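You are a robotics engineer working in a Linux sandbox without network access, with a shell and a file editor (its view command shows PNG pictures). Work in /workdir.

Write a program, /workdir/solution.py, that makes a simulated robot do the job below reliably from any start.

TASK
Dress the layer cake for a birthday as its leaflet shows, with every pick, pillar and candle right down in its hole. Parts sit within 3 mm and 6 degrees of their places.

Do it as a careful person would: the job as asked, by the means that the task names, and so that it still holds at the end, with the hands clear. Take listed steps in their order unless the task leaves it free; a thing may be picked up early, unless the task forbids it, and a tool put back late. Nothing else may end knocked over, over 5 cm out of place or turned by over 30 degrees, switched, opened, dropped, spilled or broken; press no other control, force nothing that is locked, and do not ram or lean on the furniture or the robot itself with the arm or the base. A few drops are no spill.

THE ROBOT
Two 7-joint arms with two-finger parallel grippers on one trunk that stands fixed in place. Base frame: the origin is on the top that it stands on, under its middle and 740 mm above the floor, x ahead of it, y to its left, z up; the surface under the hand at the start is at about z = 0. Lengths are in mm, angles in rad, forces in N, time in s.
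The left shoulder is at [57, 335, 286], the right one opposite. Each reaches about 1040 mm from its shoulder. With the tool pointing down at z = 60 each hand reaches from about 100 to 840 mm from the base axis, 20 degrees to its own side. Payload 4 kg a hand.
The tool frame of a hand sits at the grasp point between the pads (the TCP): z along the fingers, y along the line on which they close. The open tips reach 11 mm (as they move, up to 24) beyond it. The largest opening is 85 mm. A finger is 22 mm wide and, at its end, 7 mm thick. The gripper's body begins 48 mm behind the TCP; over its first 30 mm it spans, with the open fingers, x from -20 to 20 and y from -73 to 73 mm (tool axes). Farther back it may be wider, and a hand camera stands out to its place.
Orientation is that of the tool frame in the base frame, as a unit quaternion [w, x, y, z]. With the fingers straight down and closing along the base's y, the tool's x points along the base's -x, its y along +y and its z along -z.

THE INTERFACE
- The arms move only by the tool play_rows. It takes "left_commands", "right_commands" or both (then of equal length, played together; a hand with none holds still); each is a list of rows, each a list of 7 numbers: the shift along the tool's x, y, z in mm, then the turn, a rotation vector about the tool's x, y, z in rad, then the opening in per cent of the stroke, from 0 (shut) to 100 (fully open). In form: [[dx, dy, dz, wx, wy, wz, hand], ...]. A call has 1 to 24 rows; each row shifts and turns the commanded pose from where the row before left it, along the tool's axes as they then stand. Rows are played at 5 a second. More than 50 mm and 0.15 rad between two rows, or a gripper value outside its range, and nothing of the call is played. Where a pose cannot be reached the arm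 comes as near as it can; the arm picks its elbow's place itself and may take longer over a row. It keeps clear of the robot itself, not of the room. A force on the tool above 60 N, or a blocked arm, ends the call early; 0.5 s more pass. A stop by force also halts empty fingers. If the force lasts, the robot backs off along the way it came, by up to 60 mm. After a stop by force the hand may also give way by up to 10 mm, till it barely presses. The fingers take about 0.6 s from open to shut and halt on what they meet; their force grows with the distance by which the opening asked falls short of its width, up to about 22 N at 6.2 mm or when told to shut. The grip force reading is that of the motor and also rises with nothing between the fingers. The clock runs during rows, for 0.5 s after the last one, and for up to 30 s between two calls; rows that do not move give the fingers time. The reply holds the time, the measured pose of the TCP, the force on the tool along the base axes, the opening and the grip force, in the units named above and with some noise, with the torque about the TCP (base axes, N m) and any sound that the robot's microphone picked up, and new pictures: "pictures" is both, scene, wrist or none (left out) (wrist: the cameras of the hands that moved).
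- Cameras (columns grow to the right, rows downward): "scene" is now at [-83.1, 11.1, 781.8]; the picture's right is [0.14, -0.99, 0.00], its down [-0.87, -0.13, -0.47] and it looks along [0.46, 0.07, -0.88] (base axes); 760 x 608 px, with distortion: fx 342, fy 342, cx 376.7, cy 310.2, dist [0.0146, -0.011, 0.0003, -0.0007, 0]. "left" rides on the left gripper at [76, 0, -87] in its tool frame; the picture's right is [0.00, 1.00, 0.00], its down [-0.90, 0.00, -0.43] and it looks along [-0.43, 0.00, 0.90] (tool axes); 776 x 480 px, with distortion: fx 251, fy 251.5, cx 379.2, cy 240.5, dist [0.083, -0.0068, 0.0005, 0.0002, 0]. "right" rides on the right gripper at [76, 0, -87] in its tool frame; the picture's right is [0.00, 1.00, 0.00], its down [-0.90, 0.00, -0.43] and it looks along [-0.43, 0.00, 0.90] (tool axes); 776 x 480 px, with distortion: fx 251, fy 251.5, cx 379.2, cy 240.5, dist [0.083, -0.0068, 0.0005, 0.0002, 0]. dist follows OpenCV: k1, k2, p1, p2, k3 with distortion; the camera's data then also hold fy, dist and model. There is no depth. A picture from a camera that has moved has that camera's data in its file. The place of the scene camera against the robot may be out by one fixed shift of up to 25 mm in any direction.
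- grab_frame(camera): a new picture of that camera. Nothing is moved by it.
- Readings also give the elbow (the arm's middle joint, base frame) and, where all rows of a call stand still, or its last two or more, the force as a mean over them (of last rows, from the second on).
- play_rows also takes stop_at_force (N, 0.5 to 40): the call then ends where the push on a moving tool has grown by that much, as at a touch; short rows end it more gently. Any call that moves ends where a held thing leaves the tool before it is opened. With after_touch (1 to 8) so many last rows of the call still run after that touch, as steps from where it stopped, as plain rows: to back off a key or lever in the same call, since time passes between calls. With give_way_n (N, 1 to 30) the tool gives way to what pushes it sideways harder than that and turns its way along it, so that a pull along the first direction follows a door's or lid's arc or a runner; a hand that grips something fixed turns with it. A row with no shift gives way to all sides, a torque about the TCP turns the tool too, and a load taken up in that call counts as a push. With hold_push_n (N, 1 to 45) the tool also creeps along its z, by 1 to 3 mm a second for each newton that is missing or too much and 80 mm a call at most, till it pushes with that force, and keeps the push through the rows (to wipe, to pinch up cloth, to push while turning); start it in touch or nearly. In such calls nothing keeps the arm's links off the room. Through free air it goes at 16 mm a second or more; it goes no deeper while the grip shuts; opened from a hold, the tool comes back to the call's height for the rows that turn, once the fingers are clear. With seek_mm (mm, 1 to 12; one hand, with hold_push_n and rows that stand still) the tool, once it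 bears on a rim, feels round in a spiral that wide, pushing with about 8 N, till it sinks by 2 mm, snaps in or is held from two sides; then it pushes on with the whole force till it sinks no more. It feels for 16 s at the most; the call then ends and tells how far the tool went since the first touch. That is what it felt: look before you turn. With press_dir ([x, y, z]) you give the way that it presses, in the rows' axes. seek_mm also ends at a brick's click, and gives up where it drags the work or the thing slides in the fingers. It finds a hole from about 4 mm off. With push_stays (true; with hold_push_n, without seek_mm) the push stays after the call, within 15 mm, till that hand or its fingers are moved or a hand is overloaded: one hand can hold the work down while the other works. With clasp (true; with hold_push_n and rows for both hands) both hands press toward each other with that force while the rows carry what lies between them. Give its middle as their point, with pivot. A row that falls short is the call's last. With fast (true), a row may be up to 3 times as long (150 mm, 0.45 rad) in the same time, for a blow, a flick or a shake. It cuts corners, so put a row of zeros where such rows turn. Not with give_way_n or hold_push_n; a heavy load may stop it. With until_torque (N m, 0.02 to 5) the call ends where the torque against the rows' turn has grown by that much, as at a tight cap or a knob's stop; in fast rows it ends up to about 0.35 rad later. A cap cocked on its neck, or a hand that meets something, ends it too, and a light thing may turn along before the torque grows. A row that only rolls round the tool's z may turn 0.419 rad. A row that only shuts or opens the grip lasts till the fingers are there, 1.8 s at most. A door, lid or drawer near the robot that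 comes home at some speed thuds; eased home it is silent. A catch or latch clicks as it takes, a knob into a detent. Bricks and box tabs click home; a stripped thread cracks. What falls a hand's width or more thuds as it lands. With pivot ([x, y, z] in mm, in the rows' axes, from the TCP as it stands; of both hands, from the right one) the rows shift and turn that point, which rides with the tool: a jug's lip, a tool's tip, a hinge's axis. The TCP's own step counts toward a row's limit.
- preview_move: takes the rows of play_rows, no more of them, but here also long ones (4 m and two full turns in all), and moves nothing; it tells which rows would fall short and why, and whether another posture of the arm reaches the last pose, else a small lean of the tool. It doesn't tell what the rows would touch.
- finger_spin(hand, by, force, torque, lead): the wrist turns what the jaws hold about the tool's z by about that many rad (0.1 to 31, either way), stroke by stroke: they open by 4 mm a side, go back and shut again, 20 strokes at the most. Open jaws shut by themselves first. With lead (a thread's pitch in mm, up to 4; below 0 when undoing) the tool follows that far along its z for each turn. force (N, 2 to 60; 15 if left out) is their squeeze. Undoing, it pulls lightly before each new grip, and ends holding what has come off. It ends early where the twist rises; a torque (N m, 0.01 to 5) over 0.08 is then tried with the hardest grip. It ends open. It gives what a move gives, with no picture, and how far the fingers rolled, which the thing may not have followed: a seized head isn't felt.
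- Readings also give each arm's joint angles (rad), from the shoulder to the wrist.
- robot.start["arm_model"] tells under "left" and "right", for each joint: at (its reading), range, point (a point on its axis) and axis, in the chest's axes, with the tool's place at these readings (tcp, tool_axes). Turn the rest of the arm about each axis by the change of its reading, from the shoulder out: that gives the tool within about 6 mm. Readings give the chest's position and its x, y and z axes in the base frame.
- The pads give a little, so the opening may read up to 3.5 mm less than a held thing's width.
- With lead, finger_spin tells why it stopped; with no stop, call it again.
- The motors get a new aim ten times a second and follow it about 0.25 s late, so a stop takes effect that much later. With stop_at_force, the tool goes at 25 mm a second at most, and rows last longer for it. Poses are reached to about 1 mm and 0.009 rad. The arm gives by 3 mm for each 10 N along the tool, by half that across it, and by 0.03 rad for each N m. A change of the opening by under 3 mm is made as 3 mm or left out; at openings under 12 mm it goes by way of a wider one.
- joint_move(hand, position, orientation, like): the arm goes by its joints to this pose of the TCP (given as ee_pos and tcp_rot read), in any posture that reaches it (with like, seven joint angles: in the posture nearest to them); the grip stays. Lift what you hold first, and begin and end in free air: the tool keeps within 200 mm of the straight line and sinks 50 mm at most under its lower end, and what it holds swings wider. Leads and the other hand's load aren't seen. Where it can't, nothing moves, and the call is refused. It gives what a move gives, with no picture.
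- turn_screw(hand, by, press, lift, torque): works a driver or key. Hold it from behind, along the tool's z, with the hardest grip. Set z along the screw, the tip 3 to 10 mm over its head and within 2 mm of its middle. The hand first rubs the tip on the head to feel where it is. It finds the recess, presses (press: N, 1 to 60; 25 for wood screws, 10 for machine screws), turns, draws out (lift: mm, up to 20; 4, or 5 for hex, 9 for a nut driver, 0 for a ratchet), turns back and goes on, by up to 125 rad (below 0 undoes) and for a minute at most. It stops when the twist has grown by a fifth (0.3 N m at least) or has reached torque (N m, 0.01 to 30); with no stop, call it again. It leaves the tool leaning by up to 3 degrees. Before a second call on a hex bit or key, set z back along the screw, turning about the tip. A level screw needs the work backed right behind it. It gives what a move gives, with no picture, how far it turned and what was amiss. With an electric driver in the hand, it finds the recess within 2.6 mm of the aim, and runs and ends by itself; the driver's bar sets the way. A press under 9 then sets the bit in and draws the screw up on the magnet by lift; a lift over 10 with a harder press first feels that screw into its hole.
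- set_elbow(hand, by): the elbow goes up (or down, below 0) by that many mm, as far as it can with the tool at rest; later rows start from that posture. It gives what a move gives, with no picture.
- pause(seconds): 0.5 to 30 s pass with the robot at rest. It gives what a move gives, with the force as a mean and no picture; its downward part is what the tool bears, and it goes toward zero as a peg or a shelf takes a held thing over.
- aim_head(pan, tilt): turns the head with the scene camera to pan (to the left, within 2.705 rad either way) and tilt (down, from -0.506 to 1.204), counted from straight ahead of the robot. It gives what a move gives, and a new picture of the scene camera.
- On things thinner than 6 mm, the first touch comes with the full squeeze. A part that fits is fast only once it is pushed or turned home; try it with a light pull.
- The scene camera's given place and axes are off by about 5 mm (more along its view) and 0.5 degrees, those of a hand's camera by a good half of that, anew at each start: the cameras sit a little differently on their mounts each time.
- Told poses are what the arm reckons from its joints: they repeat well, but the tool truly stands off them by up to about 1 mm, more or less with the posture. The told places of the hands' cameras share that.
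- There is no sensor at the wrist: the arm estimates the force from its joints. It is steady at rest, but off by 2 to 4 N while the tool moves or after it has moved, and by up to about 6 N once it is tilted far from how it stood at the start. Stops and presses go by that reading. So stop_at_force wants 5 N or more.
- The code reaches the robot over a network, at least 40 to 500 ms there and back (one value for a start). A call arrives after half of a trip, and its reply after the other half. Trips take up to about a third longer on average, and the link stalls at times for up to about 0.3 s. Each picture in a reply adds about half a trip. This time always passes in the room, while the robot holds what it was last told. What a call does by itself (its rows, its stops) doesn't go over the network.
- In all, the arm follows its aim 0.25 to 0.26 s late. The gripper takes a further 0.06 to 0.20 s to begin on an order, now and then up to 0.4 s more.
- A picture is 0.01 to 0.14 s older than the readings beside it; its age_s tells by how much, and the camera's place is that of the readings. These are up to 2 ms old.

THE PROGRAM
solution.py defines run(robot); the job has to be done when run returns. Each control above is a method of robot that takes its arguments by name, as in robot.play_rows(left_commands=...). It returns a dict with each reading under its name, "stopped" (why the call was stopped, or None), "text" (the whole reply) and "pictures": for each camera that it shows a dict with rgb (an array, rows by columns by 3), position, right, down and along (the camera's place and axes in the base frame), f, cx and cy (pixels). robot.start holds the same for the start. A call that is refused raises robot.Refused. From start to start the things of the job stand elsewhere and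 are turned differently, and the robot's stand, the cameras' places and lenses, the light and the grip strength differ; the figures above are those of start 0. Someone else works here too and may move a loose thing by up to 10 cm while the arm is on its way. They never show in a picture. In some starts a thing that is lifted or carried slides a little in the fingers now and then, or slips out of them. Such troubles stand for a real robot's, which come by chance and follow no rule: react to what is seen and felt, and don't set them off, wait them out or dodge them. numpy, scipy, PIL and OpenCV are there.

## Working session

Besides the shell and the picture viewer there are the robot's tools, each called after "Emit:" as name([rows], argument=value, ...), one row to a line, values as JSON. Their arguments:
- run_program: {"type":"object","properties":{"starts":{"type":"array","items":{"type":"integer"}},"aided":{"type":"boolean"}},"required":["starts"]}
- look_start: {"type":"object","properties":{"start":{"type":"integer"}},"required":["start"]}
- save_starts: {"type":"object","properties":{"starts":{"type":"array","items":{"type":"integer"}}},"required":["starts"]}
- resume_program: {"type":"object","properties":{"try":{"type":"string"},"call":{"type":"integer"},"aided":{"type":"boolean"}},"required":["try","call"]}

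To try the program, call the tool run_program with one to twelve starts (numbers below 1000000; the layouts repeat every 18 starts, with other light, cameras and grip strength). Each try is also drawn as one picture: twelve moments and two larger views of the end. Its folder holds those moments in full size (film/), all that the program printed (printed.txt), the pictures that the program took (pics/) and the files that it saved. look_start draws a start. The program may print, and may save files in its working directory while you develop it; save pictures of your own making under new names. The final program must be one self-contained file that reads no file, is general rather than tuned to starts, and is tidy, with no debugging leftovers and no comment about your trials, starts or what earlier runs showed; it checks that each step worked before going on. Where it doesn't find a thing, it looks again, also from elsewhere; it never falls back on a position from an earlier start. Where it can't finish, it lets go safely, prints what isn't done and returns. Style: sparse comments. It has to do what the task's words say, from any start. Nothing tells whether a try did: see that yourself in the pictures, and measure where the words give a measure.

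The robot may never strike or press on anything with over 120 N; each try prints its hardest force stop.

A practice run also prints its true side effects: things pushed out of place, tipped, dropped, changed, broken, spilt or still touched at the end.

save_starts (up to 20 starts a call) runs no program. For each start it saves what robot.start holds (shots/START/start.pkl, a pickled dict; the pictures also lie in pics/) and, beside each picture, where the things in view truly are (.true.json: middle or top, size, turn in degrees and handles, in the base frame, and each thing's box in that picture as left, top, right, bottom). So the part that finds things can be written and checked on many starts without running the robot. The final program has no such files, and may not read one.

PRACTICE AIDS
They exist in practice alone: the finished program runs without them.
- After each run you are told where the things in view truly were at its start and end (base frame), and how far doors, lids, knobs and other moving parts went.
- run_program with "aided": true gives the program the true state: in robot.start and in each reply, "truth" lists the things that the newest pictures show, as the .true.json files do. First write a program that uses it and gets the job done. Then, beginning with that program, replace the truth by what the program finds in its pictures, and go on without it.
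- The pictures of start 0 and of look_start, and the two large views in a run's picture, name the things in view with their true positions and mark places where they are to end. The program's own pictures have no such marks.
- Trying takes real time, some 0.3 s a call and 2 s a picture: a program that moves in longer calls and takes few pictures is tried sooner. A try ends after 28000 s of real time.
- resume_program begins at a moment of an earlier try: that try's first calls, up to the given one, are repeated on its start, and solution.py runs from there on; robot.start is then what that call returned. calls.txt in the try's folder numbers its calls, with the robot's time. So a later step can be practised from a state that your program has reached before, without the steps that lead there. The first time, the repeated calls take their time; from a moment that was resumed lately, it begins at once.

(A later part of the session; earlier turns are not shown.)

```bash
cd /workdir && cat src/g_survey.py
```

```text
# ---------------------------------------------------------------- knowing the table

COUNTS = {PLATE: 1, BIG_RACK: 1, SMALL_RACK: 1, HEXAGON: 3, HIVE: 1, BEE: 6, PILLAR: 3, HOLDER: 3, CANDLE: 3}
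RACK_SEATS = {PILLAR: (BIG_RACK, grid((-52, 52), (-55, 0, 55), 7)),
              CANDLE: (SMALL_RACK, grid((-24, 24), (-50, 0, 50), 6))}
SURFACES = {CAKE: CAKE_TOP, PLATE: PLATE_TOP, BIG_RACK: 42, SMALL_RACK: 28}
SURE = 0.65
# A sign of a thing: its colour at some place and, once that is judged, the merit of its best pose.
Lead = collections.namedtuple("Lead", "kind place strength merit pose level")


class Survey:
    def __init__(self, robot):
        self.robot = robot
        self.things = [Thing(TRUNK, np.eye(4)), Thing(HEAD, np.eye(4))]
        self.arms = [Arm(robot, name, self.things) for name in ("left", "right")]
        self.arms[0].other, self.arms[1].other = self.arms[::-1]
        self.cameras = {name: Camera(name) for name in ("scene", "left", "right")}
        self.views = [View(camera, robot.start["pictures"][name], self.arms) for name, camera in self.cameras.items()]
        self.cake = self.leaflet = self.table = self.last_seen = None
        self.refuted = []

    def all(self, kind):
        return [thing for thing in self.things if thing.kind is kind]

    def around(self, *but):
        """The things that may hide others."""
        return [thing for thing in self.things if thing.kind is not HEAD and thing not in but]

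    def add(self, kind, pose):
        self.things.append(Thing(kind, pose))
        return self.things[-1]

    def snap(self, *arms):
        reply = arms[0].call("play_rows", pictures="wrist", **{arm.name + "_commands": [arm.stay()] for arm in arms})
        views = [View(self.cameras[arm.name], reply["pictures"][arm.name], self.arms) for arm in arms]
        record(self, views, reply)  #dev
        return views

    def overview(self):
        reply = self.robot.grab_frame(camera="scene")
        view = View(self.cameras["scene"], reply["pictures"]["scene"], self.arms)
        record(self, [view], reply)  #dev
        return view

    def clear_sight(self):
        """Gets the hands out of the scene camera's sight of the cake."""
        ends = [(-80, 0, 780), self.cake.centre + 250 * Z]
        for arm in self.arms:
            arm.make_way(np.vstack([balls_along(self.cake.centre, end, 110, 12) for end in ends]))

    def aim_camera(self, points, far, slant, arms=None, apart=(), but=(), roll=None):
        """Brings a free hand's camera to aim at the first point and show as many as may be of the others.

        It looks from about slant degrees off the vertical, and from elsewhere than the views in apart."""
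        busy = [arm.bulk(arm.q) for arm in self.arms if arm.held]
        target = points[0]
        lean, bearing, reach = combos(rad(np.arange(4, 75, 13)), rad(np.arange(0, 360, 30)), far * np.array([1, 1.2, 1.45]))
        back = heading(bearing) * np.sin(lean)[:, None] + Z * np.cos(lean)[:, None]
        eyes = target + back * reach[:, None]
        rays = unit(eyes[:, None] - points)[:, :, None] * np.geomspace(4, 200, 18)[:, None]
        probes = points[:, None] + rays
        seen = (distance(probes, self.around(*but), far=3.0) > 1).all(-1)
        for balls in busy:
            seen &= ball_gap(np.insert(probes, 3, 0, -1), balls) > 0
        cost = 1.5 * np.abs(lean - rad(slant)) + 3 * (reach / far - 1) + 3 * ~seen[:, 0]
        if busy:
            # White spikes show best against the cake.
            cost += 3 * (distance(points[:, None] - rays, [t for t in self.things if t.placed]).min(-1) > 0).mean(-1)
        for view in apart:
            cost += 4 * np.maximum((1.0 if busy else 0.6) - norm(back - unit(view.eye - target)), 0)
        rolls = rad(np.arange(0, 360, 30))
        cameras = frame(eyes[:, None], -back[:, None], heading(rolls)) @ turn("x", -0.36)
        x, y, z = np.moveaxis(apply(inv(cameras), points), -1, 0)
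        cost = cost[:, None] + 5 - 5 * ((np.abs(x) < 1.1 * z) & (np.abs(y + 0.35 * z) < 0.45 * z) & seen[:, None]).mean(-1)
        if roll is not None:
            cost = cost + 2 * np.abs(wrap(rolls - roll))
        order = np.argsort(cost.ravel())[:1500]
        poses, cost = (cameras @ inv(CAMERA_IN_HAND)).reshape(-1, 4, 4)[order], cost.ravel()[order]
        options = []
        for arm in arms or [arm for arm in self.arms if not arm.held]:
            hand = arm.hand(poses)[:, ::3]
            free = (height(hand) > TRAVEL_HEIGHT - 10) & (room(hand, arm.obstacles()) > 20)
            for balls in busy:
                free[free] = ball_gap(hand[free], np.vstack([balls[::2] + [0, 0, up, 0] for up in (-50, 0, 50, 100)])) > 30
            totals = cost[free] + 0.6 * arm.awkwardness(poses[free])
            options += [(total, arm, pose) for total, pose in zip(totals, poses[free]) if total < 25]
        for _, arm, pose in sorted(options, key=lambda option: option[0])[:50]:
            if arm.try_travel(pose[None], bool(busy)):
                return arm
        raise NoWay("there is no place to look from")

    def look(self, points, far=200, slant=20, **options):
        return self.snap(self.aim_camera(points, far, slant, **options))[0]

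    def find_cake(self, view):
        """The cake's pose as one view from above tells it, the height included."""
        things = [thing for thing in self.around() if thing.kind in (TRUNK, LEAFLET)]
        poses = upright(*combos(np.arange(100, 650, 10.0), np.arange(-450, 450, 10.0), 0, 0))
        pose = poses[Evidence([view], things).vote(CAKE.dots[:2], poses).argmax()]
        doubt = np.array([20, 20, 20, 0.002, 0.002, 0.3])
        pose = fit(CAKE_SHAPE, pose, [view], things, doubt, spans=(12, 8, 6, 4, 3))[0]
        fits = [fit(CAKE, pose @ turn("z", yaw), [view], things, doubt / 4) for yaw in rad(np.arange(0, 120, 5.0))]
        return max(fits, key=lambda found: found[1] + len(rings_in(view, found[0], [])) / 9 * (found[1] > 0.45))[0]

    def find_leaflet(self, views):
        things = self.around(self.leaflet)
        yaw, ahead, aside = combos(rad(np.arange(-84, 85, 4.0)), np.arange(120, 420, 10.0), np.arange(-300, 301, 12.0))
        poses = shift(self.cake.pose[:3, 3]) @ turn("z", yaw) @ shift(stack(ahead, aside, 0))
        pose = poses[Evidence(views, things).vote(LEAFLET.dots, poses, 3).argmax()]
        return fit(LEAFLET, pose, views, things, standing(20), exact=0, spans=(16, 12, 8, 6, 4, 3))[0]

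    def find_table(self, views):
        """The work place: the table's grey top from its near, right corner to the wall and the next place."""
        fixed = [self.things[0], self.leaflet]
        reach = Floor(0, lambda cells: (distance(cells + 12 * Z, fixed) > -6) & (norm(cells) < 850))
        grey = Evidence(views, self.around()).share("table", 0, reach) > 0.6
        patches, _ = ndimage.label(ndimage.binary_opening(grey, iterations=4))
        wide = (patches > 0) & (np.bincount(patches.ravel())[patches] > 4000)
        corner = np.percentile(reach.points[wide[reach.inside]], 0.5, axis=0)
        note("  table", corner, corner - self.cake.pose[:3, 3])  #dev
        self.add(NEXT_PLACE, shift(corner))
        return Floor(0, lambda cells: reach.inside & ((cells > corner + 12) & (cells < corner + WORK_PLACE))[..., :2].all(-1))

    def calibrate_hand(self, arm):
        views = []
        for far, slant, roll in ((220, 5, 0), (160, 30, 45), (170, 30, 90), (160, 17, 135), (170, 30, 180)):
            top = apply(self.cake.pose, np.vstack([CAKE_TOP * Z, BEE_HOLES]))
            views.append(self.look(top, far, slant, arms=[arm], apart=views, roll=rad(90 + roll * arm.side)))
            if len(views) == 1:
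                steps = np.arange(-30, 31, 2.0)
                poses = self.cake.pose @ upright(*combos(steps, steps, 0, rad([0, 60])))
                self.cake.pose = poses[Evidence(views, []).vote(CAKE.dots, poses).argmax()]
        doubt = np.r_[loose(4, 0.007), 20, 20, 0.3, 0.002, 0.002, 0.2]
        cake = calibrate(self.cameras[arm.name], views, self.cake.pose, [], doubt)
        self.cake.pose = upright(cake[0, 3], cake[1, 3], 0, yaw_of(cake))
        self.cameras[arm.name].doubt = 1.0
        self.views += views

    def get_bearings(self):
        """Finds the cake, the leaflet and the table, and calibrates all cameras on the cake's holes."""
        def shift_camera(by):
            scene.camera.mount = shift(by @ scene.told[:3, :3]) @ scene.camera.mount

        scene = self.overview()
        self.things[2:], self.views = [], [scene]
        first = self.find_cake(scene)
        shift_camera(-first[2, 3] * Z)
        first[2, 3] = 0
        self.cake = self.add(CAKE, first)
        self.cake.placed = True
        self.leaflet = self.add(LEAFLET, self.find_leaflet([scene]) @ shift(-15 * X))
        for arm in self.arms:
            self.calibrate_hand(arm)
        shift_camera(self.cake.pose[:3, 3] - first[:3, 3])
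        calibrate(scene.camera, [scene], self.cake.pose, [], np.r_[loose(25, 0.006), loose(0.01, 1e-4)])
        scene.camera.doubt = 4.0
        self.clear_sight()
        self.views.append(self.overview())
        if self.track_cake(self.views[-1]):
            raise Trouble("the cake was moved while it was measured")
        self.leaflet.pose = self.find_leaflet(self.views)
        self.table = self.find_table(self.views)

    def track_cake(self, view):
        """Follows the cake, with all that is on it, if a view shows that it was moved; tells whether so."""
        def judge(pose):
            self.cake.move_to(pose)
            pose, match, count = fit(CAKE, pose, [view], self.around(self.cake), standing(5))
            return pose, match * count / (count + 30)

        old = self.cake.pose
        best = stayed = judge(old)
        if stayed[1] < 0.42:
            steps = np.arange(-120, 121, 5.0)
            poses = shift(grid(steps, steps, 0)) @ old
            pose = poses[Evidence([view], self.things[:1]).vote(CAKE.dots[:2], poses).argmax()]
            pose = fit(CAKE_SHAPE, pose, [view], self.things[:1], standing(10), spans=(8, 6, 4, 3))[0]
            best = max((judge(pose @ turn("z", yaw)) for yaw in rad(np.arange(-60, 60, 5.0))), key=lambda pair: pair[1])
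        pose, match = best if best[1] > stayed[1] + 0.12 else stayed
        change = untwist(inv(old) @ pose)
        moved = match > 0.33 and norm(change[:3]) > 8
        note("  cake %.2f %.2f" % (stayed[1], best[1]), change[:3], np.degrees(change[5]).round(1), "MOVED" * int(moved))  #dev
        self.cake.move_to(pose if moved else old)
        return moved

    def best_views(self, point, views, most=3):
        things = [thing for thing in self.around() if norm(thing.centre - point) > 12]
        near = point + np.vstack([np.eye(3), -np.eye(3)]) * 6
        sharp = np.array([view.shows(near, things).mean() * view.scale(point) for view in views])
        return [views[i] for i in np.argsort(-sharp)[:most] if sharp[i] > 0]

    def missing(self):
        return [kind for kind, count in COUNTS.items() if len(self.all(kind)) < count]

    def seated(self, kind):
        """The parts that may stand in their rack."""
        rack_kind, seats = RACK_SEATS[kind]
        for seat in [seat for stand in self.all(rack_kind) for seat in apply(stand.pose, seats)]:
            things = [thing for thing in self.around() if norm(thing.pose[:3, 3] - seat) > 10]
            views = self.best_views(seat + kind.centre, self.views)
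            if views and len(things) == len(self.around()):
                pose, match, count = fit(kind, shift(seat), views, things, standing(3, 0.01))
                vote = np.mean([agreement(kind, pose, view, things)[0] for view in views])
                yield Lead(kind, seat + kind.centre + 20 * Z, vote, (match + vote) / 2 * count / (count + 15), pose, None)

    def resting(self, kind, support, fresh):
        """The things that may rest on a support, or else on the table; those in the fresh views are judged."""
        floor, things = self.table, self.rivals(kind)
        if support:
            floor = Floor(support.pose[2, 3] + SURFACES[support.kind], lambda cells: distance(cells - Z, [support]) < 0)
        evidence = Evidence(self.views, [thing for thing in things if thing.centre[2] > floor.level or not support])
        colour, radius, spot, _, rests = SPOTTING[kind]
        level = floor.level + (spot if rests[0][0] == 0 else min(radius, 9))
        found = []
        for place, strength in evidence.spots(colour, radius, level, floor)[:2 * COUNTS[kind] + 5]:
            sharp = evidence.sharpness(place + ring(0, radius / 2, 6)).mean(1)
            merit, pose = 0, None
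            if sharp[-fresh:].max() > min(0.75, 9 / radius) and distance(place, found) > 1:
                merit, pose = identify(kind, place, floor.level, evidence, things)
                if merit > 0 and norm(floor.points[:, :2] - Thing(kind, pose).centre[:2]).min() > 4:
                    merit = 0
                found += [Thing(kind, pose)] * int(merit > 0.55)
            yield Lead(kind, place, strength * (0.3 if sharp.max() > 1 else 1), merit, pose, floor.level)

    def rivals(self, kind):
        """The things whose room a new one can't have; a holder gives way, as it may be a pillar's end."""
        return [thing for thing in self.around() if kind is not PILLAR or thing.kind is not HOLDER]

    def clashes(self, thing):
        others = [other for other in self.rivals(thing.kind) if other is not thing]
        inside = distance(apply(thing.pose, thing.kind.balls[:, :3]), [t for t in others if t.kind not in SURFACES]) < -1
        return distance(thing.centre, others) < 2 or inside.mean() > 0.25

    def find(self, anywhere, fresh):
        """Adds the unknown things that the last, fresh views show; returns the leads that want a closer look."""
        open_leads = []
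        for tier in ((PLATE, BIG_RACK), (SMALL_RACK, HEXAGON, HIVE), (BEE,), (PILLAR,), (HOLDER, CANDLE)):
            leads = []
            for kind in [kind for kind in tier if kind in self.missing()]:
                supports = [thing for thing in self.things if anywhere and kind in STEMS and thing.kind in SURFACES]
                leads += [lead for support in [None] + supports for lead in self.resting(kind, support, fresh)]
                leads += self.seated(kind) if kind in RACK_SEATS else []
            for lead in sorted(leads, key=lambda lead: -lead.merit):
                thing = Thing(lead.kind, lead.pose)
                doubts = sum(lead.kind is kind and norm(lead.place - place) < 25 for kind, place in self.refuted)
                if lead.merit > 0.2: note("  cand", lead.kind.name, round(lead.merit, 2), thing.centre.round(), lead.pose[2, 2].round(2))  #dev
                if lead.merit > 0.36 + 0.15 * doubts and lead.kind in self.missing() and not self.clashes(thing):
                    thing.level, thing.merit = lead.level, lead.merit
                    thing.views = self.best_views(thing.centre, self.views)
                    self.things.append(thing)
            open_leads += leads
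            self.things[:] = [t for t in self.things if t.kind is not HOLDER or t.placed or not self.clashes(t)]
        return [lead for lead in open_leads
                if lead.kind in self.missing() and lead.strength > 0 and distance(lead.place, self.around()) > 0]

    def explore(self, leads, tried):
        """Looks at the most promising place: one with a lead, or one that no view shows well."""
        points = self.table.points[::7] + 8 * Z
        points = points[distance(points, self.around()) > 5]
        weight = 1e-4 + np.exp(-(Evidence(self.views, self.around()).sharpness(points).max(0) / 0.45) ** 2)
        if self.last_seen is not None:
            weight *= 0.05 + 2 / (1 + (norm(points[:, :2] - self.last_seen[:2]) / 130) ** 3)
        points = np.vstack([points] + [lead.place for lead in leads])
        weight = np.append(weight, [600 * (lead.strength + lead.merit) ** 2 for lead in leads])
        known = np.array([thing.centre for thing in self.things if thing.kind in COUNTS or thing is self.cake])
        weight /= (1 + (norm(points[:, None] - known).min(1) / 220) ** 4) * (1 + (norm(points) / 620) ** 8)
        for place in tried:
            weight *= 0.15 + 0.85 * ramp(norm(points - place), 20, 80)
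        points = points[self.arms[0].random.choice(len(points), 300, p=weight / weight.sum())]
        apart = norm(points[:, None] - points)
        best = ((apart < 130).sum(1) + (apart < 10).sum(1)).argmax()
        tried.append(points[best])
        earlier = [view for view in self.views[-6:] if view.scale(points[best]) > 0.9]
        note("  explore", points[best].round(), [kind.name for kind in self.missing()])  #dev
        return self.look(np.vstack([points[best], points[apart[best] < 200][:40]]), 200, 10, apart=earlier)

    def search(self, kinds, looks, anywhere):
        """Looks round till all things of some kinds are known; tells whether they are."""
        tried, fresh = [], len(self.views)
        while True:
            leads = self.find(anywhere, fresh)
            if not set(kinds) & set(self.missing()) or len(tried) >= looks:
                return not set(kinds) & set(self.missing())
            with contextlib.suppress(NoWay):
                view = self.explore(leads, tried)
                scene = self.overview()
                if self.track_cake(scene):
                    self.views = []
                self.review(view)
                self.views += [scene, view] if len(tried) % 4 == 0 or not self.views else [view]
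            fresh = 1

    def forget(self, thing, place):
        """Gives up a thing that may now be near some place, and the pictures that show where it was."""
        self.things.remove(thing)
        self.last_seen, self.views = place, []

    def lose(self, thing):
        note("  lost", thing.kind.name, thing.centre)  #dev
        self.refuted.append((thing.kind, thing.centre))
        self.forget(thing, thing.centre)

    def review(self, view, *but):
        """Forgets the loose things that a view shows to be gone."""
        for thing in self.around(*but):
            if thing.kind in COUNTS and not thing.placed and view.scale(thing.centre) > 0.7:
                vote, shown = agreement(thing.kind, thing.pose, view, self.around(thing))
                if shown > 0.7 and vote < -0.8 + 0.6 * (thing.kind is HOLDER):
                    self.lose(thing)
                elif shown > 0.5 and thing.merit < SURE and not self.reconsider(thing, view):
                    self.things.remove(thing)

    def reconsider(self, thing, view):
        """Tries all the ways in which a part may lie, with one more view; tells whether it is there."""
        if thing.level is None or thing.kind not in STEMS:
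            return True
        things = self.around(thing)
        views = [view] + thing.views[:3] * int(agreement(thing.kind, thing.pose, view, things)[0] > -0.3)
        spot = apply(thing.pose, SPOTTING[thing.kind][2] * Z[None])[0]
        merit, pose = identify(thing.kind, spot, thing.level, Evidence(views, things), things, [thing.pose])
        note("  anew", thing.kind.name, thing.centre.round(), "%.2f -> %.2f" % (thing.merit, merit), change(thing.pose, pose, thing.kind) if merit else "")  #dev
        if merit > 0.28:
            thing.pose, thing.merit, thing.views = pose, merit, self.best_views(spot, views)
        return merit > 0.28

    def refit(self, thing, views, doubt=4.0):
        """Fits a thing to fresh views; tells whether they bear it out."""
        kind, things = thing.kind, self.around(thing)
        doubt = standing(doubt, 0.004 if thing.placed else 0.3)
        pose, match, count = fit(kind, thing.pose, views, things, doubt)
        vote, shown = max((agreement(kind, pose, view, things) for view in views), key=lambda pair: pair[1])
        note("  refit", kind.name, "match %.2f n %d vote %.2f shown %.2f" % (match, count, vote, shown), change(thing.pose, pose, kind))  #dev
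        if count < 20:
            return vote > -0.3
        unmoved = norm(Thing(kind, pose).centre - thing.centre) < 5
        familiar = unmoved and match > 0.5 and any(view.scale(thing.centre) > 0.9 for view in thing.views)
        thing.merit = max((match + vote) / 2, familiar * (thing.merit - 0.03))
        if match < 0.3 or thing.merit < 0.2 and not thing.placed:
            return False
        thing.views = views + thing.views[:2] if unmoved and not thing.placed else views
        thing.move_to(fit(kind, pose, thing.views, things, doubt, spans=(2, 1.2, 0.8))[0])
        return True

    def fit_grip(self, arm, views):
        """How a part sits in the hand, also after it has slid there, and how well the views bear that out."""
        kind, things = arm.held.kind, self.around(arm.held)
        grip = squared(kind, arm.grip, arm.width)
        pads = frame((finger_reach(arm.width) - 6) * Z, grip[:3, 2], np.cross(Y, grip[:3, 2]))
        carriers = [view.tools[arm.name] @ pads for view in views]
        doubt = np.array([2, 0.5, 2, 0.03, 0.08, 0.005 if has_flats(kind, arm.width) else 0.1])
        rolls = (0, -0.12, 0.12, -0.24, 0.24, -0.36, 0.36) if is_askew(kind, arm.width) else (0,)
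        across, along, pitch, roll = combos((0, -5, 5), (0, -5, 5, -10), (0, -0.25, 0.25), rolls)
        oddness = (across != 0) * 1 + (along != 0) + (pitch != 0) + (roll != 0)
        slides = shift(stack(across, 0, along)) @ turn("y", pitch) @ turn("x", roll)
        found = (0, grip, 0)
        for i in np.argsort(oddness)[:36]:
            if found[0] > 0.68 - 0.05 * oddness[i]:
                break
            pose, match, count = fit(SQUEEZED_HEXAGON if kind is HEXAGON else kind, slides[i] @ inv(pads) @ grip,
                                     views, things, doubt, carriers, len(views))
            if not i: first = match  #dev
            found = max(found, (match * count / (count + 5) - 0.03 * oddness[i], pads @ pose, count), key=lambda one: one[0])
        note("  grip", kind.name, "match %.2f (%.2f) n %d" % (found[0], first, found[2]), change(grip, found[1], kind), "w %.1f" % arm.width)  #dev
        return found[1], found[0]
```

```bash
cd /workdir && cat src/d_view.py
```

```text
# ---------------------------------------------------------------- pictures

def ramp(value, low, high):
    return np.clip((value - low) / (high - low), 0, 1)


def chroma(rgb):
    logs = np.log(rgb + 12)
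    return logs[..., 0] - logs[..., 1], logs[..., 1] - logs[..., 2]


def lookup(image, pixels):
    flat = pixels.reshape(-1, 2).astype(np.float32)
    padded = np.resize(flat, (len(flat) // 1000 + 1, 1000, 2))
    values = cv2.remap(image, padded, None, cv2.INTER_LINEAR, borderMode=cv2.BORDER_REPLICATE)
    return values.reshape((-1,) + image.shape[2:])[:len(flat)].reshape(pixels.shape[:-1] + image.shape[2:])


class Camera:
    """What has been learnt about a camera: how it sits on its mount, and its colour cast."""

    def __init__(self, name):
        self.name, self.mount, self.gain = name, np.eye(4), None
        self.doubt = 15.0 if name == "scene" else 3.0


class View:
    def __init__(self, camera, picture, arms):
        self.camera, self.raw = camera, picture["rgb"]
        self.told = frame(np.array(picture["position"], float), picture["along"], np.array(picture["right"], float))
        self.focal = np.array([picture["f"], picture.get("fy", picture["f"])])
        self.middle = np.array([picture["cx"], picture["cy"]])
        self.lens = np.array(picture.get("dist", np.zeros(5)), float)
        self.size = np.array(self.raw.shape[1::-1])
        self.tools = {arm.name: arm.pose for arm in arms}
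        self.robot = np.vstack([np.vstack([place_balls(arm.pose, hand_balls(round(arm.width))),
                                           limb_balls(arm.q, arm.side)]) for arm in arms])
        self.robot = self.robot[norm(self.robot[:, :3] - self.eye) > self.robot[:, 3] + 6]
        if camera.gain is None:
            camera.gain = self.grey_balance()

    @property
    def pose(self):
        return self.told @ self.camera.mount

    @property
    def eye(self):
        return self.pose[:3, 3]

    def local(self, points):
        pose = self.pose
        return (points - pose[:3, 3]) @ pose[:3, :3]

    def project(self, points):
        return self.pixels(self.local(points))

    def pixels(self, local):
        depth = np.maximum(local[..., 2], 1.0)
        x, y = local[..., 0] / depth, local[..., 1] / depth
        k1, k2, p1, p2, k3 = self.lens
        square = np.minimum(x * x + y * y, 6)
        radial = 1 + square * (k1 + square * (k2 + square * k3))
        return stack(x * radial + 2 * p1 * x * y + p2 * (square + 2 * x * x),
                     y * radial + 2 * p2 * x * y + p1 * (square + 2 * y * y)) * self.focal + self.middle

    def scale(self, points):
        """Pixels to the mm."""
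        return self.focal[0] / norm(points - self.eye)

    def frames(self, pixels):
        return (np.abs(pixels - self.size / 2) < self.size / 2 - 5).all(-1)

    def shows(self, points, things):
        """Which points are in the picture with neither the robot nor one of the things in front."""
        ray, far = unit(points - self.eye), norm(points - self.eye)
        centres = self.robot[:, :3] - self.eye
        along = np.clip(ray @ centres.T, 0, far[:, None] - 3)
        miss = (centres ** 2).sum(1) - 2 * along * (ray @ centres.T) + along ** 2
        seen = self.frames(self.project(points)) & (miss > (self.robot[:, 3] + 0.5) ** 2).all(1)
        back = np.minimum(2.5 + np.geomspace(2, 420, 26) - 2, far[seen, None] - 130).clip(2.5)
        probes = points[seen, None] - ray[seen, None] * back[..., None]
        seen[seen] = (distance(probes, things, far=1.0) > 0).all(1)
        return seen

    def grey_balance(self):
        """Gains that make the table's top grey; it is what most of the picture shows around the robot."""
        pixels = self.project(stack(*combos(np.arange(0, 520, 8), np.arange(-500, 500, 8)), 0))
        colours = lookup(cv2.blur(self.raw, (3, 3)), pixels[self.frames(pixels)]).astype(float)
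        colours = colours[colours.max(1) > 60]
        hues = stack(*chroma(colours))
        crowd = (norm(hues[::20, None] - hues) < 0.025).sum(1) * (norm(hues[::20]) < 0.28)
        grey = colours[norm(hues - hues[::20][crowd.argmax()]) < 0.04].mean(0)
        return (grey.mean() / grey).astype(np.float32)

    @property
    @functools.lru_cache(maxsize=6)
    def rgb(self):
        return cv2.GaussianBlur(self.raw * self.camera.gain, (0, 0), 0.7)

    def colour(self, name):
        """How much each pixel has a colour, from 0 to 1."""
        return self.colours[name] / np.float32(255)

    def colours(self):
        red, yellow = chroma(self.rgb)
        green, blue = self.rgb[..., 1], self.rgb[..., 2]
        scale = self.focal[0] / max(self.eye[2], 150)

        def bump(image, operation, size):
            kernel = np.ones((int(size * scale) | 1,) * 2, np.uint8)
            return cv2.morphologyEx(np.log(image + 12), operation, kernel)

        grey = ramp(red + yellow, 0.5, 0.3) * ramp(red, -0.2, -0.1)
        stripes = ramp(bump(green, cv2.MORPH_BLACKHAT, 9), 0.08, 0.3)
        golden = ramp(yellow, 0.3, 0.55) * ramp(red, 0.42, 0.3) * ramp(yellow - 2 * red, -0.05, 0.15)
        level = np.log(cv2.medianBlur(np.where(grey > 0.5, blue, np.median(blue[grey > 0.5])).clip(0, 255).astype(np.uint8),
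                                      min(int(45 * scale), 99) | 1) + 12.0).astype(np.float32)
        maps = {"tan": ramp(yellow, 0.17, 0.27) * ramp(yellow, 0.9, 0.7) * ramp(red, 0.02, 0.06) * ramp(red, 0.52, 0.44),
                "orange": ramp(yellow, 0.55, 0.8) * ramp(red, 0.16, 0.24),
                "bee": ramp(cv2.GaussianBlur(golden, (0, 0), 1.8 * scale), 0.1, 0.45)
                * ramp(cv2.GaussianBlur(stripes, (0, 0), 2.5 * scale), 0.03, 0.2),
                "white": grey * ramp(np.log(self.rgb[..., 0] + 12) - level, 0.03, 0.16),
                "blue": ramp(red, -0.1, -0.3),
                "line": stripes,
                "paper": ramp(red + yellow, 0.04, 0.09) * ramp(red + yellow, 0.3, 0.2),
                "table": ramp(red + yellow, 0.09, 0.04) * ramp(green, 40, 70)}
        return {name: (255 * image).astype(np.uint8) for name, image in maps.items()}

    def cover(self, things, margin=2.0):
        """Where the picture shows neither the robot nor one of the things."""
        free = np.zeros(self.raw.shape[:2], np.uint8)
        free[4:-4, 4:-4] = 1
        sphere = np.vstack([ring(np.sin(a), np.cos(a), 8) for a in (-1.1, -0.4, 0.4, 1.1)])
        groups = [apply(t.pose, s.skin)[None] for t in things for s in t.kind.solids if s.half.max() < 500]
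        for shapes in map(self.local, groups + [self.robot[:, None, :3] + sphere * (self.robot[:, None, 3:] + 1)]):
            ahead, pixels = shapes[..., 2] > 10, self.pixels(shapes).clip(-3e4, 3e4).round().astype(np.int32)
            for i in np.flatnonzero((ahead & (norm(shapes[..., :2]) < 2.5 * shapes[..., 2])).any(1)):
                cv2.fillConvexPoly(free, cv2.convexHull(pixels[i, ahead[i]]), 0)
        size = int(2 * margin * self.focal[0] / max(self.eye[2], 150)) | 1
        return cv2.erode(free, np.ones((size, size), np.uint8)).astype(np.float32)


# ---------------------------------------------------------------- fitting a thing to pictures

# The mix of red, green and blue in which each colour is brighter than what lies around it.
CONTRAST = {"white": (0.1, 0.2, 0.7), "dark": (-0.4, -0.4, -0.2), "tan": (0.5, 0, -0.7), "orange": (0.4, 0, -0.8),
            "bee": (0, -0.1, -0.9), "blue": (-0.9, -0.1, 0.1), "paper": (0.8, 0.2, -0.3), "line": (-0.5, -0.5, 0)}
RIM_COLOURS = list(CONTRAST)


def facing(a, b, c):
    return unit(np.cross(b - a, c - a))


def outline(kind, pose, view, things):
    """The visible points on a thing's outline: own frame, normals in the picture, colours."""
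    eye = apply(inv(pose), view.eye[None])[0]
    marks = [(points, colour) for points, colour in kind.marks if unit(eye - points[0]) @ facing(*points[:3]) > 0.35]
    rims = []
    for points, colour in [*kind.hulls, *marks]:
        local = view.local(apply(pose, points))
        if local[:, 2].min() < 15:
            return np.zeros((0, 3)), np.zeros((0, 2)), np.zeros(0, int)
        flat = local[:, :2] / local[:, 2:] * view.focal
        order = cv2.convexHull(flat.astype(np.float32), returnPoints=False)[:, 0]
        order = np.append(order, order[0])
        along = np.diff(flat[order], axis=0)
        rims.append((points[order], flat[order], unit(along[:, ::-1] * [1, -1]), np.cumsum(np.r_[0, norm(along)]), colour))
    found = []
    for index, (points, flat, _, length, colour) in enumerate(rims):
        count = int(np.clip(length[-1] / 2.5, 8, 110))
        at = np.interp((np.arange(count) + 0.5) * length[-1] / count, length, np.arange(len(length)))
        side, part = at.astype(int), (at % 1)[:, None]
        here = flat[side] + part * (flat[side + 1] - flat[side])
        keep = np.full(count, colour is not None)
        for other, (_, rim, normals, _, tint) in enumerate(rims[:len(kind.hulls)]):
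            if other != index and (index < len(kind.hulls) or tint is None):
                keep &= (here @ normals.T - (rim[:-1] * normals).sum(1)).max(1) > 0.7
        step = (points[side + 1] - points[side])[keep]
        found.append((points[side][keep] + part[keep] * step, unit(step),
                      np.full(keep.sum(), RIM_COLOURS.index(colour or "white"))))
    points, steps, colours = map(np.concatenate, zip(*found))
    seen = view.shows(apply(pose, points), things)
    points, steps = points[seen], steps[seen]
    along = view.project(apply(pose, points + 0.2 * steps)) - view.project(apply(pose, points))
    return points, unit(along[:, ::-1] * [1, -1]), colours[seen]


def find_edges(view, pixels, normals, colours, span):
    """How far along its normal each point's edge lies, in pixels, and how clear it is, from 0 to 1."""
    offsets = np.arange(-span - 2, span + 2.1, 0.5)
    profile = lookup(view.rgb, pixels[:, None] + normals[:, None] * offsets[:, None])
    own = (profile * np.array(list(CONTRAST.values()))[colours, None]).sum(-1)
    response = np.maximum(own[:, 2:-4] - own[:, 4:-2], 0.3 * norm(profile[:, 2:-4] - profile[:, 4:-2]))
    lines = colours == RIM_COLOURS.index("line")
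    response[lines] = (own[:, 3:-3] - (own[:, :-6] + own[:, 6:]) / 2)[lines].clip(0)
    offsets, rows = offsets[3:-3], np.arange(len(pixels))
    before, here, after = response[:, :-2], response[:, 1:-1], response[:, 2:]
    peaks = np.where((here >= before) & (here > after), here, 0)
    best = (np.sqrt(peaks) * np.exp(-(offsets[1:-1] / span) ** 2)).argmax(1)
    before, here, after = before[rows, best], here[rows, best], after[rows, best]
    offset = offsets[best + 1] + 0.25 * ((after - before) / np.maximum(2 * here - before - after, 1e-3)).clip(-1, 1)
    strength = (peaks[rows, best] / (0.035 * (profile.mean((1, 2)) + 25))) ** 2
    return offset, strength / (1 + strength)


def fit(kind, pose, views, things, doubt, carriers=None, exact=1, spans=(5, 4, 3, 2, 1.2, 0.8)):
    """Moves a pose till the outline lies on the edges in the views.

    doubt holds how far each of the pose's shifts and turns may be off. With carriers, one for each view,
    the pose counts from these. The first views, as many as exact says, count as true; the others may slip.
    Returns the pose, the share of the outline that is matched, and how many points that rests on."""
    middle = shift(kind.centre)
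    prior = pose @ middle
    carriers = carriers or [np.eye(4)] * len(views)
    slips = np.zeros((len(views), 3))
    slip_doubt = np.repeat([0.1 if i < exact else view.camera.doubt for i, view in enumerate(views)], 3)
    stiffness = np.diag(1 / np.concatenate([doubt, slip_doubt]) ** 2)
    axes = np.kron(np.eye(2), pose[:3, :3])
    stiffness[:6, :6] = axes.T @ stiffness[:6, :6] @ axes
    matched = count = 0
    for span in spans:
        square = stiffness.copy()
        force = -stiffness @ np.concatenate([untwist(inv(prior) @ pose @ middle), slips.ravel()])
        matched = count = 0
        for i, view in enumerate(views):
            world = shift(slips[i]) @ carriers[i] @ pose
            points, normals, colours = outline(kind, world, view, things)
            if len(points) < 6:
                continue
            places = apply(world, points)
            pixels = view.project(places)
            scale = view.scale(places.mean(0))
            reach = max(span * scale, 1.5)
            offset, clear = find_edges(view, pixels, normals, colours, reach)
            slope = np.einsum("knp,np->nk", view.project(places + 0.1 * np.eye(3)[:, None]) - pixels, normals) / 0.1
            own = slope @ world[:3, :3]
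            jacobian = np.zeros((len(points), len(square)))
            jacobian[:, :3], jacobian[:, 3:6] = own, np.cross(points - kind.centre, own)
            jacobian[:, 6 + 3 * i:9 + 3 * i] = slope
            weight = clear / (1 + (offset / (0.4 * reach)) ** 2) / (0.5 + 0.3 * reach) ** 2
            square += jacobian.T @ (jacobian * weight[:, None])
            force += jacobian.T @ (weight * offset)
            matched += (clear * np.exp(-(offset / (0.7 + 0.35 * scale)) ** 2)).sum()
            count += len(points)
        step = np.linalg.solve(square, force)
        pose = pose @ middle @ twist(step[:6]) @ inv(middle)
        slips += step[6:].reshape(-1, 3)
    return pose, matched / max(count, 1), count


def standing(doubt, turning=0.3):
    return np.array([doubt, doubt, 0.05, 0.001, 0.001, turning])


def loose(doubt, turning):
    return np.array([doubt] * 3 + [turning] * 3)


def agreement(kind, pose, view, things):
    """How well the colours in a view speak for a pose, from -1 to 1, and the share that it shows."""
    vote = shown = 0
    for points, colour, weight in kind.dots:
        points = apply(pose, points)
        seen = view.shows(points, things)
        vote += weight * (seen * (2 * lookup(view.colour(colour), view.project(points)) - 1)).mean()
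        shown += abs(weight) * seen.mean()
    return vote / (shown + 0.05), shown / sum(abs(weight) for _, _, weight in kind.dots)


class Evidence:
    """What some views tell about the places that the known things leave free."""

    def __init__(self, views, things):
        self.views, self.free = views, [view.cover(things) for view in views]

    def sharpness(self, points):
        """For each view, the pixels to the mm with which it shows each point."""
        sharp = []
        for view, free in zip(self.views, self.free):
            local = view.local(points)
            steep = ramp(unit(view.eye - points)[..., 2], 0.3, 0.75)
            sharp.append(lookup(free, view.pixels(local)) * view.scale(points) * steep * (local[..., 2] > 20))
        return np.array(sharp)

    def vote(self, dots, poses, most=99):
        """How well the colours speak for each of the poses."""
        middles = poses[:, :3, 3]
        weights = self.sharpness(np.vstack([apply(poses[::len(poses) // 20 + 1], d[0]).reshape(-1, 3) for d in dots])).mean(1)
        total, trust = np.zeros(len(middles)), 1e-6
        for i in np.argsort(-weights)[:most]:
            view = self.views[i]
            for points, colour, weight in dots:
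                signed = (2 * view.colour(colour) - 1) * self.free[i]
                total += weights[i] * weight * lookup(signed, view.project(apply(poses, points))).mean(1)
            trust += weights[i]
        return total / trust / sum(abs(d[2]) for d in dots)

    def share(self, colour, level, floor):
        """A map of how much of a colour shows at some height over a floor."""
        points = floor.points * [1, 1, 0] + level * Z
        weights = self.sharpness(points) ** 2
        total = sum(w * lookup(view.colour(colour), view.project(points)) for w, view in zip(weights, self.views))
        return floor.picture(total / (weights.sum(0) + 0.02))

    def spots(self, colour, radius, level, floor):
        """The middles and strengths of the patches of a colour, best first."""
        share = cv2.GaussianBlur(self.share(colour, level, floor), (0, 0), 0.6 * radius / floor.step)
        peaks = (share == ndimage.maximum_filter(share, int(2 * radius / floor.step) + 1))[floor.inside]
        share = share[floor.inside]
        peaks = np.flatnonzero(peaks & (share > 0.13))
        return [(floor.points[i] * [1, 1, 0] + level * Z, share[i]) for i in peaks[np.argsort(-share[peaks])]]


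class Floor:
    """A grid over a level surface on which things may lie."""
    step = 3.0

    def __init__(self, level, holds):
        cells = stack(*np.meshgrid(np.arange(-260, 760, self.step), np.arange(-720, 720, self.step)), level)
        self.level, self.inside = level, holds(cells)
        self.points = cells[self.inside]

    def picture(self, values):
        image = np.zeros(self.inside.shape, np.float32)
        image[self.inside] = values
        return image


# For each kind: the colour, radius and own place of the patch by which it is spotted, how far off that may be,
# and the ways in which it can rest, the usual ones first: tilt, roll and the height of the patch.
SPOTTING = {
    PLATE: ("orange", 70, PLATE_TOP, 21, [(0, 0, PLATE_TOP)]),
    BIG_RACK: ("tan", 65, 42, 36, [(0, 0, 42)]),
    SMALL_RACK: ("tan", 42, 28, 36, [(0, 0, 28)]),
    HEXAGON: ("tan", 24, HEX_TOP, 12, [(0, 0, HEX_TOP)]),
    HIVE: ("orange", 14, 18, 6, [(0, 0, 18), (95, 0, 15.3)]),
    BEE: ("bee", 9, 39, 6, [(90, 90, 8), (79, 90, 8.5), (135, 90, 8), (180, 0, 8), (70, 0, 14.3), (90, 0, 14)]),
    PILLAR: ("white", 10, 55, 30, [(91.4, 0, 10.6)]),
    HOLDER: ("white", 7, 25, 6, [(90, 0, 7.6), (180, 0, 8)]),
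    CANDLE: ("blue", 6, 25, 18, [(90, 0, 4)]),
}


def resting_poses(kind, level):
    """The ways a thing can rest on a surface, with its spotted patch above the origin, and the number of each way."""
    _, _, spot, _, rests = SPOTTING[kind]
    poses = []
    for tilt, roll, up in rests:
        period = 360 if tilt % 180 else 360 / (kind.symmetry or 360)
        lying = shift((level + up) * Z) @ turn("y", rad(tilt)) @ turn("z", rad(roll)) @ shift(-spot * Z)
        poses.append(turn("z", rad(np.arange(0, period, min(15, 350 / kind.radius)))) @ lying)
    return np.concatenate(poses), np.repeat(np.arange(len(poses)), [len(turns) for turns in poses])


def identify(kind, place, level, evidence, things, guesses=()):
    """The merit and the best pose of a kind of thing at a spotted patch."""
    def judge(pose, doubt, rarity):
        pose, match, count = fit(kind, pose, views, things, doubt)
        return (match + evidence.vote(kind.dots, pose[None], 3)[0]) / 2 * count / (count + 15) - rarity, pose

    _, radius, spot, window, rests = SPOTTING[kind]
    sharp = evidence.sharpness(place * [1, 1, 0] + ring(level + min(radius, spot), radius, 8)).mean(1)
    views = [evidence.views[i] for i in np.argsort(-sharp)[:4] if sharp[i] > 0.4 * sharp.max()]
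    steps = np.linspace(-window, window, min(2 * window // 3 + 1, 13))
    poses, ways = resting_poses(kind, level)
    poses = (shift(grid(steps, steps, 0) + place * [1, 1, 0])[:, None] @ poses).reshape(-1, 4, 4)
    ways = np.resize(ways, len(poses))
    votes = evidence.vote(kind.dots, poses, 3) - 0.02 * ways
    found = [(0, None)] + [judge(pose, standing(4), -0.03) for pose in guesses]
    for _ in range(2 + len(rests)):
        best = votes.argmax()
        if votes[best] > 0.05:
            found.append(judge(poses[best], standing(4), 0.008 * ways[best]))
        votes[(ways == ways[best]) & (norm(poses[:, :3, 2] - poses[best, :3, 2]) < 0.5)] = -1
    found.sort(key=lambda pair: -pair[0])
    if kind in (BEE, HOLDER, PILLAR, CANDLE) and found[0][0] < 0.6:
        found += [judge(pose, np.array([4, 4, 2, 0.3, 0.3, 0.3]), 0.08) for _, pose in found[:3] if pose is not None]
    return max(found, key=lambda pair: pair[0])


def find_ring(view, centre, radius):
    """The pixel at the middle of the white ring round a hole near centre, or None."""
    steps = np.arange(-66, 67) / 3
    across = stack(*np.meshgrid(steps, steps), 0)
    patch = lookup(view.rgb, view.project(centre + across)) @ np.float32([-0.3, 0, 1])
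    trim = 66 - int(3 * radius + 6)
    far = norm(across[trim:-trim, trim:-trim])
    match = cv2.matchTemplate(patch, ((far < radius) & (far > radius - 3.3)).astype(np.float32), cv2.TM_CCOEFF_NORMED)
    _, quality, _, corner = cv2.minMaxLoc(match)
    centre = centre + np.append(np.subtract(corner, trim) / 3, 0)
    spokes = ring(0, 1, 48)
    for span in (2.5, 1.5):
        radii = radius + np.linspace(-span, span, 31)
        blue = lookup(view.rgb, view.project(centre + spokes[:, None] * radii[:, None]))[..., 2]
        fall = np.maximum(-np.gradient(blue, axis=1), 0) ** 3 + 1e-9
        edge = fall @ radii / fall.sum(1)
        circle = least_squares(lambda c: spokes[:, :2] @ c[:2] + c[2] - edge, [0, 0, radius], loss="soft_l1", f_scale=0.1)
        centre, radius = centre + np.append(circle.x[:2], 0), circle.x[2]
    return view.project(centre) if quality > 0.5 and np.abs(circle.fun).mean() < 0.25 else None


def rings_in(view, cake, things):
    """Pairs of a hole's place on the cake and the pixel where it shows."""
    pairs = []
    for holes, radius in ((PILLAR_HOLES, 10.4), (BEE_HOLES, 6.4)):
        for hole, centre in zip(holes, apply(cake, holes)):
            if unit(view.eye - centre)[2] > 0.55 and view.shows(centre + ring(0, radius + 3, 8), things).all():
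                pixel = find_ring(view, centre, radius)
                if pixel is not None:
                    pairs.append((hole, pixel))
    return pairs


def calibrate(camera, views, cake, things, doubt):
    """Finds how a camera sits, and with it the cake; doubt is that of both. Returns the cake's pose."""
    for _ in range(2):
        sights = [(view, *map(np.array, zip(*pairs))) for view in views if (pairs := rings_in(view, cake, things))]
        if sum(len(holes) for _, holes, _ in sights) < 3 * len(views):
            raise Trouble(f"the {camera.name} camera does not show the cake's holes")

        def misfit(change):
            camera.mount = twist(change[:6])
            errors = [(view.project(apply(cake @ twist(change[6:]), holes)) - pixels).ravel() / 0.3
                      for view, holes, pixels in sights]
            return np.concatenate(errors + [change / doubt])

        change = least_squares(misfit, np.zeros(12), x_scale=doubt, loss="soft_l1").x
        if np.percentile(np.abs(misfit(change)[:-12]), 85) > 5:
            raise Trouble(f"the pictures of the {camera.name} camera don't agree")
        cake = cake @ twist(change[6:])
    return cake
```

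```bash
cd /workdir && cat xlog.py dry.py sub.py hv.py; ls; ls t runs
```

```text
import pickle,time,traceback,os
np.set_printoptions(precision=1,suppress=True,linewidth=200)
DEV=dict(job=None,truth=[],t=0,log=None,n=0,calls=0,quiet=False)
def note(*a):
    s=' '.join(str(x) for x in a)
    if DEV['log']: DEV['log'].write('%4d %3d %3d %s\n'%(DEV['t'],DEV['calls'],DEV['n'],s)); DEV['log'].flush()
    elif not DEV['quiet']: print(s)
def kname(kind): return next(k for k,v in globals().items() if v is kind)
def record(S,views,reply):
    if not DEV['log']: return
    for w in views:
        d={k:v for k,v in vars(w).items() if k not in('rgb','colours','camera','raw')}
        d.update(camera=w.camera.name,jpg=cv2.imencode('.jpg',w.raw[...,::-1],[cv2.IMWRITE_JPEG_QUALITY,97,cv2.IMWRITE_JPEG_SAMPLING_FACTOR,cv2.IMWRITE_JPEG_SAMPLING_FACTOR_444])[1])
        st=dict(view=d,cams={k:dict(vars(c)) for k,c in S.cameras.items()},things=[(kname(t.kind),t.pose.copy(),t.placed) for t in S.things],
                arms=[dict(pose=a.pose,q=a.q,width=a.width,grip=a.grip,held=S.things.index(a.held) if a.held in S.things else None) for a in S.arms],truth=reply.get('truth'),t=DEV['t'])
        with open('views.pkl','ab') as f: pickle.dump(st,f)
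        DEV['n']+=1
def change(a,b,kind):
    return 'd %s %s'%(apply(b,kind.centre[None])[0]-apply(a,kind.centre[None])[0],np.degrees(a[:3,:3]@untwist(inv(a)@b)[3:]))
def truth(th):
    c=th.centre; s='at %s yaw %.0f tilt %.0f'%(c,np.degrees(yaw_of(th.pose)),np.degrees(np.arccos(th.pose[2,2].clip(-1,1))))
    tr=[t for t in DEV['truth'] or [] if t['name'].split()[-1]==th.kind.name.split()[-1] and t['name']!='layer cake']
    if tr:
        t=min(tr,key=lambda t:norm(c-t['centre']))
        if norm(c-t['centre'])<40: s+=' TRUE %s yaw %s tilt %s'%(np.array(t['centre'])-c,t['yaw'],t['tilt'])
    return s
class Spy:
    def __init__(s,r): s.r=r; s.Refused=r.Refused; s.start=r.start
    def __getattr__(s,k):
        def f(**a):
            try: o=getattr(s.r,k)(**a)
            except s.Refused as e: note('REFUSED',k,e); raise
            DEV['calls']+=1; DEV['t']=o.get('time',DEV['t'])
            if o.get('truth'): DEV['truth']=o['truth']
            with open('calls.pkl','ab') as fh: pickle.dump(dict(n=DEV['calls'],k=k,a=a,o={x:o[x] for x in o if x not in('pictures','truth','text','arm_model')},aims=[x.aim for x in DEV['job'].arms]),fh)
            if DEV['calls']>=DEV.get('limit',1e9): raise KeyboardInterrupt
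            if o.get('stopped'):
                note('STOP',k,o['stopped'][:90])
                if 'blocked' in o['stopped'] or 'force' in o['stopped'] and 'asked' not in o['stopped']:
                    note('   at',{x:o[x] for x in o if x.endswith(('ee_pos','angles','ft_force'))},{x:a[x] for x in a if x in('position','like')})
                    DEV['job'].overview()
            for l in o.get('text','').splitlines():
                if l.lower().startswith(('sound','heard','microphone')) or 'thud' in l: note('SOUND',l[:150])
            return o
        return f
def watch(job):
    DEV.update(job=job,log=open('log.txt','w'))
    job.robot=Spy(job.robot)
    for a in job.arms: a.robot=job.robot
    record(job,job.views,job.robot.start)
def surveyed(job):
    note('SURVEYED missing',[k.name for k in job.missing()],'cpu',round(time.process_time()))
    for c in job.cameras.values(): note(c.name,untwist(c.mount)*[1,1,1,1e3,1e3,1e3])
    if os.path.exists('/workdir/ONLY_SURVEY'): raise Trouble('survey only')
    _insist=job.insist
    def insist(action,tries):
        try: return _insist(action,tries)
        except Trouble as e:
            note('GAVE UP',e)
            if sum(t.placed for t in job.things)>7 or any(t.placed for t in job.all(PILLAR)) or all(t.placed for t in job.all(BEE)) and len(job.all(BEE))==6: raise
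            DEV['gaveup']=DEV.get('gaveup',0)+1
            if DEV['gaveup']>2: raise
    if DEV['truth']: job.insist=insist
import lib,fake,time,sys
from ds import *
def surveyed_state(run,n):
    L=[l for l in open(f'/workdir/runs/{run}_start{n}/log.txt') if 'SURVEYED' in l][0]
    return load2(run,n,upto=int(L.split()[2])-1,first=int(L.split()[2])-1)
def dry(S,n,steps=None,verbose=False):
    F=fake.Fake(n%18); J=Job(F); J.things[:]=S.things; J.cake,J.leaflet=S.cake,S.leaflet; J.cake.placed=True
    c=J.all(NEXT_PLACE)[0].pose[:3,3]; fixed=[J.things[0],J.leaflet]
    J.table=Floor(0,lambda p:(distance(p+12*Z,fixed)>-6)&(norm(p)<850)&((p>c+12)&(p<c+WORK_PLACE))[...,:2].all(-1))
    for k in J.cameras: vars(J.cameras[k]).update(vars(S.cameras[k]))
    rep=F.rep
    def rep2():
        o=rep(); o['pictures']=dict(o['pictures'])
        for a in J.arms:
            T=links(F.q[a.name],a.side)[-1]@CAMERA_IN_HAND; o['pictures'][a.name]=dict(o['pictures'][a.name],position=T[:3,3],along=T[:3,2],right=T[:3,0])
            if F.w[a.name]<1: o[a.name+'_gripper_width']=a.width if a.held else a.before-(18 if a.other.held else 9)
            else: a.before=round(F.w[a.name])
        return o
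    F.rep=rep2
    lib.fit=lambda kind,pose,*a,**k:(pose,.8,100); lib.agreement=lambda *a:(.8,1); J.track_cake=lambda v:False
    J.search=lambda *a:None; J.lose=lambda t:None
    Arm.lower=lambda s,goal,d,w: (s.play(line(s.aim,goal,10)),0)[1]; lib.misplacement=lambda *a:0
    log=[]; lib.note=lambda *a: (log.append(' '.join(map(str,a))), verbose and log[-1][:6] in('== bee','  plan') +('',) and print(log[-1][:150]), log[-1][:2]=='!!' and print(log[-1]))
    for kind,bearer,poses in steps or STEPS:
        for base in J.all(bearer):
            for seat in poses:
                t,c=F.t,time.process_time()
                try: J.insist(lambda:J.mount(kind,base,seat),5)
                except Trouble as e: print('FAIL %s %s'%(kind.name,e))
                if verbose: print('   %s t %.0f cpu %.1f'%(kind.name,F.t-t,time.process_time()-c),F.n)
    J.insist(J.finish,2); print(n,'end',round(F.t),[a.pose[:3,3].round() for a in J.arms],'cpu',round(time.process_time()))
    return log,F
if __name__=='__main__':
    n=int(sys.argv[2]); dry(surveyed_state(sys.argv[1],n),n,verbose=len(sys.argv)>3)
def sub(f,a,b,count=1):
    f='/workdir/src/'+f; s=open(f).read(); assert a in s,(f,a); open(f,'w').write(s.replace(a,b,count))

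def between(f,a,b,new):
    f='/workdir/src/'+f; s=open(f).read(); i=s.index(a); j=s.index(b,i); open(f,'w').write(s[:i]+new+s[j:])
"""held views: python hv.py RUN N i j k ... -> crops around the held thing (or place) in those records"""
import sys
from ds import *
def state(D,i,n,S=None):
    st=D[i]; S=S or Job(fake.Fake(n%18))
    for k,c in st['cams'].items(): vars(S.cameras[k]).update(c)
    S.things[:]=[]
    for k,p,pl in st['things']: S.things.append(Thing(getattr(lib,k),p.copy())); S.things[-1].placed=pl
    if S.all(CAKE): S.cake=S.all(CAKE)[0]; S.leaflet=S.all(LEAFLET)[0]
    for a,d in zip(S.arms,st['arms']):
        a.pose,a.q,a.width,a.grip=d['pose'],d['q'],d['width'],d['grip']; a.held=S.things[d['held']] if d['held'] is not None else None
    return S
def crop(D,i,n,near=None,mm=55,size=300,draw=True):
    S=state(D,i,n); v=mkview(S,D[i])
    th=min(S.things[4:],key=lambda t:norm(t.centre-near)) if near is not None else next(a.held for a in S.arms if a.held)
    c=th.centre if near is None else np.array(near,float); u=v.project(c).round(); half=int(mm*v.scale(c)); k=size/(2*half)
    im=cv2.resize(cv2.getRectSubPix(v.raw,(2*half,2*half),tuple(map(float,u-.5))),(size,size),interpolation=cv2.INTER_CUBIC)
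    if draw:
        p,_,_=outline(th.kind,th.pose,v,S.around(th))
        for a in (v.project(apply(th.pose,p))-u+half+.5)*k-.5: cv2.circle(im,tuple((a*16).round().astype(int).tolist()),10,(255,0,0),-1,cv2.LINE_AA,4)
    cv2.putText(im,'%d %s t%d'%(i,v.camera.name,D[i]['t']),(2,12),0,.45,(0,0,255),1); return im
def data(run,n): return stream(f'/workdir/runs/{run}_start{n}/views.pkl')
if __name__=='__main__':
    run,n=sys.argv[1],int(sys.argv[2]); D=data(run,n); ims=[]; near=None; mm=55
    for a in sys.argv[3:]:
        if a=='held': near=None
        elif a[0]=='w': mm=int(a[1:])
        elif ',' in a: near=np.array(eval(a),float)
        else:
            for i in (range(int(a.split('-')[0]),int(a.split('-')[1])+1) if '-' in a else [int(a)]): ims.append(crop(D,i,n,near,mm))
    sheet(ims,5)
__pycache__
build.py
cal1.py
dev.py
dry.py
ds.py
fake.py
geo.py
hv.py
ins.py
kin.py
lib.py
m0.py
pics
runs
shots
solution.py
src
src_019
src_020
src_c5
start0
sub.py
sv.py
t
v
vv.py
x1.py
x2.py
x3.py
x4.py
x5.py
x6.py
x7.py
x8.py
xlog.py
runs:
002_start1
003_start0
004_start0
005_start0
006_start0
007_start0
008_start0
009_start0
009_start18
009_start36
010_start1
010_start12
011_start54
011_start56
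011_start57
011_start58
011_start59
011_start60
011_start61
011_start62
011_start63
012_start72
012_start73
012_start74
012_start75
012_start76
012_start77
013_start87
013_start90
014_start0
014_start10
014_start3
015_start0
015_start1
015_start10
015_start3
016_start12
017_start0
018_start0
019_start0
019_start1
019_start2
019_start3
019_start4
019_start5
020_start10
020_start11
020_start6
020_start7
020_start8
020_start9
021_start11
022_start9
023_start9

t:
bl.py
cl.py
d1.py
d10.py
d11.py
d2.py
d3.py
d4.py
d5.py
d6.py
d7.py
d8.py
d9.py
dry_10.txt
dry_11.txt
dry_6.txt
dry_7.txt
e1.py
e2.py
e3.py
e4.py
e5.py
e6.py
e7.py
e8.py
e9.py
f1.py
f2.py
f3.py
f4.py
f5.py
f6.py
f7.py
f8.py
g1.py
g2.py
g3.py
g4.py
g5.py
g6.py
g7.py
g8.py
h1.py
k1.py
k2.py
k3.py
k4.py
k5.py
lf.py
lf2.py
lf3.py
log.pkl
lying.pkl
mkset.py
o1.txt
o2.txt
p1.py
p2.py
p3.py
p4.py
p5.py
pr.py
```

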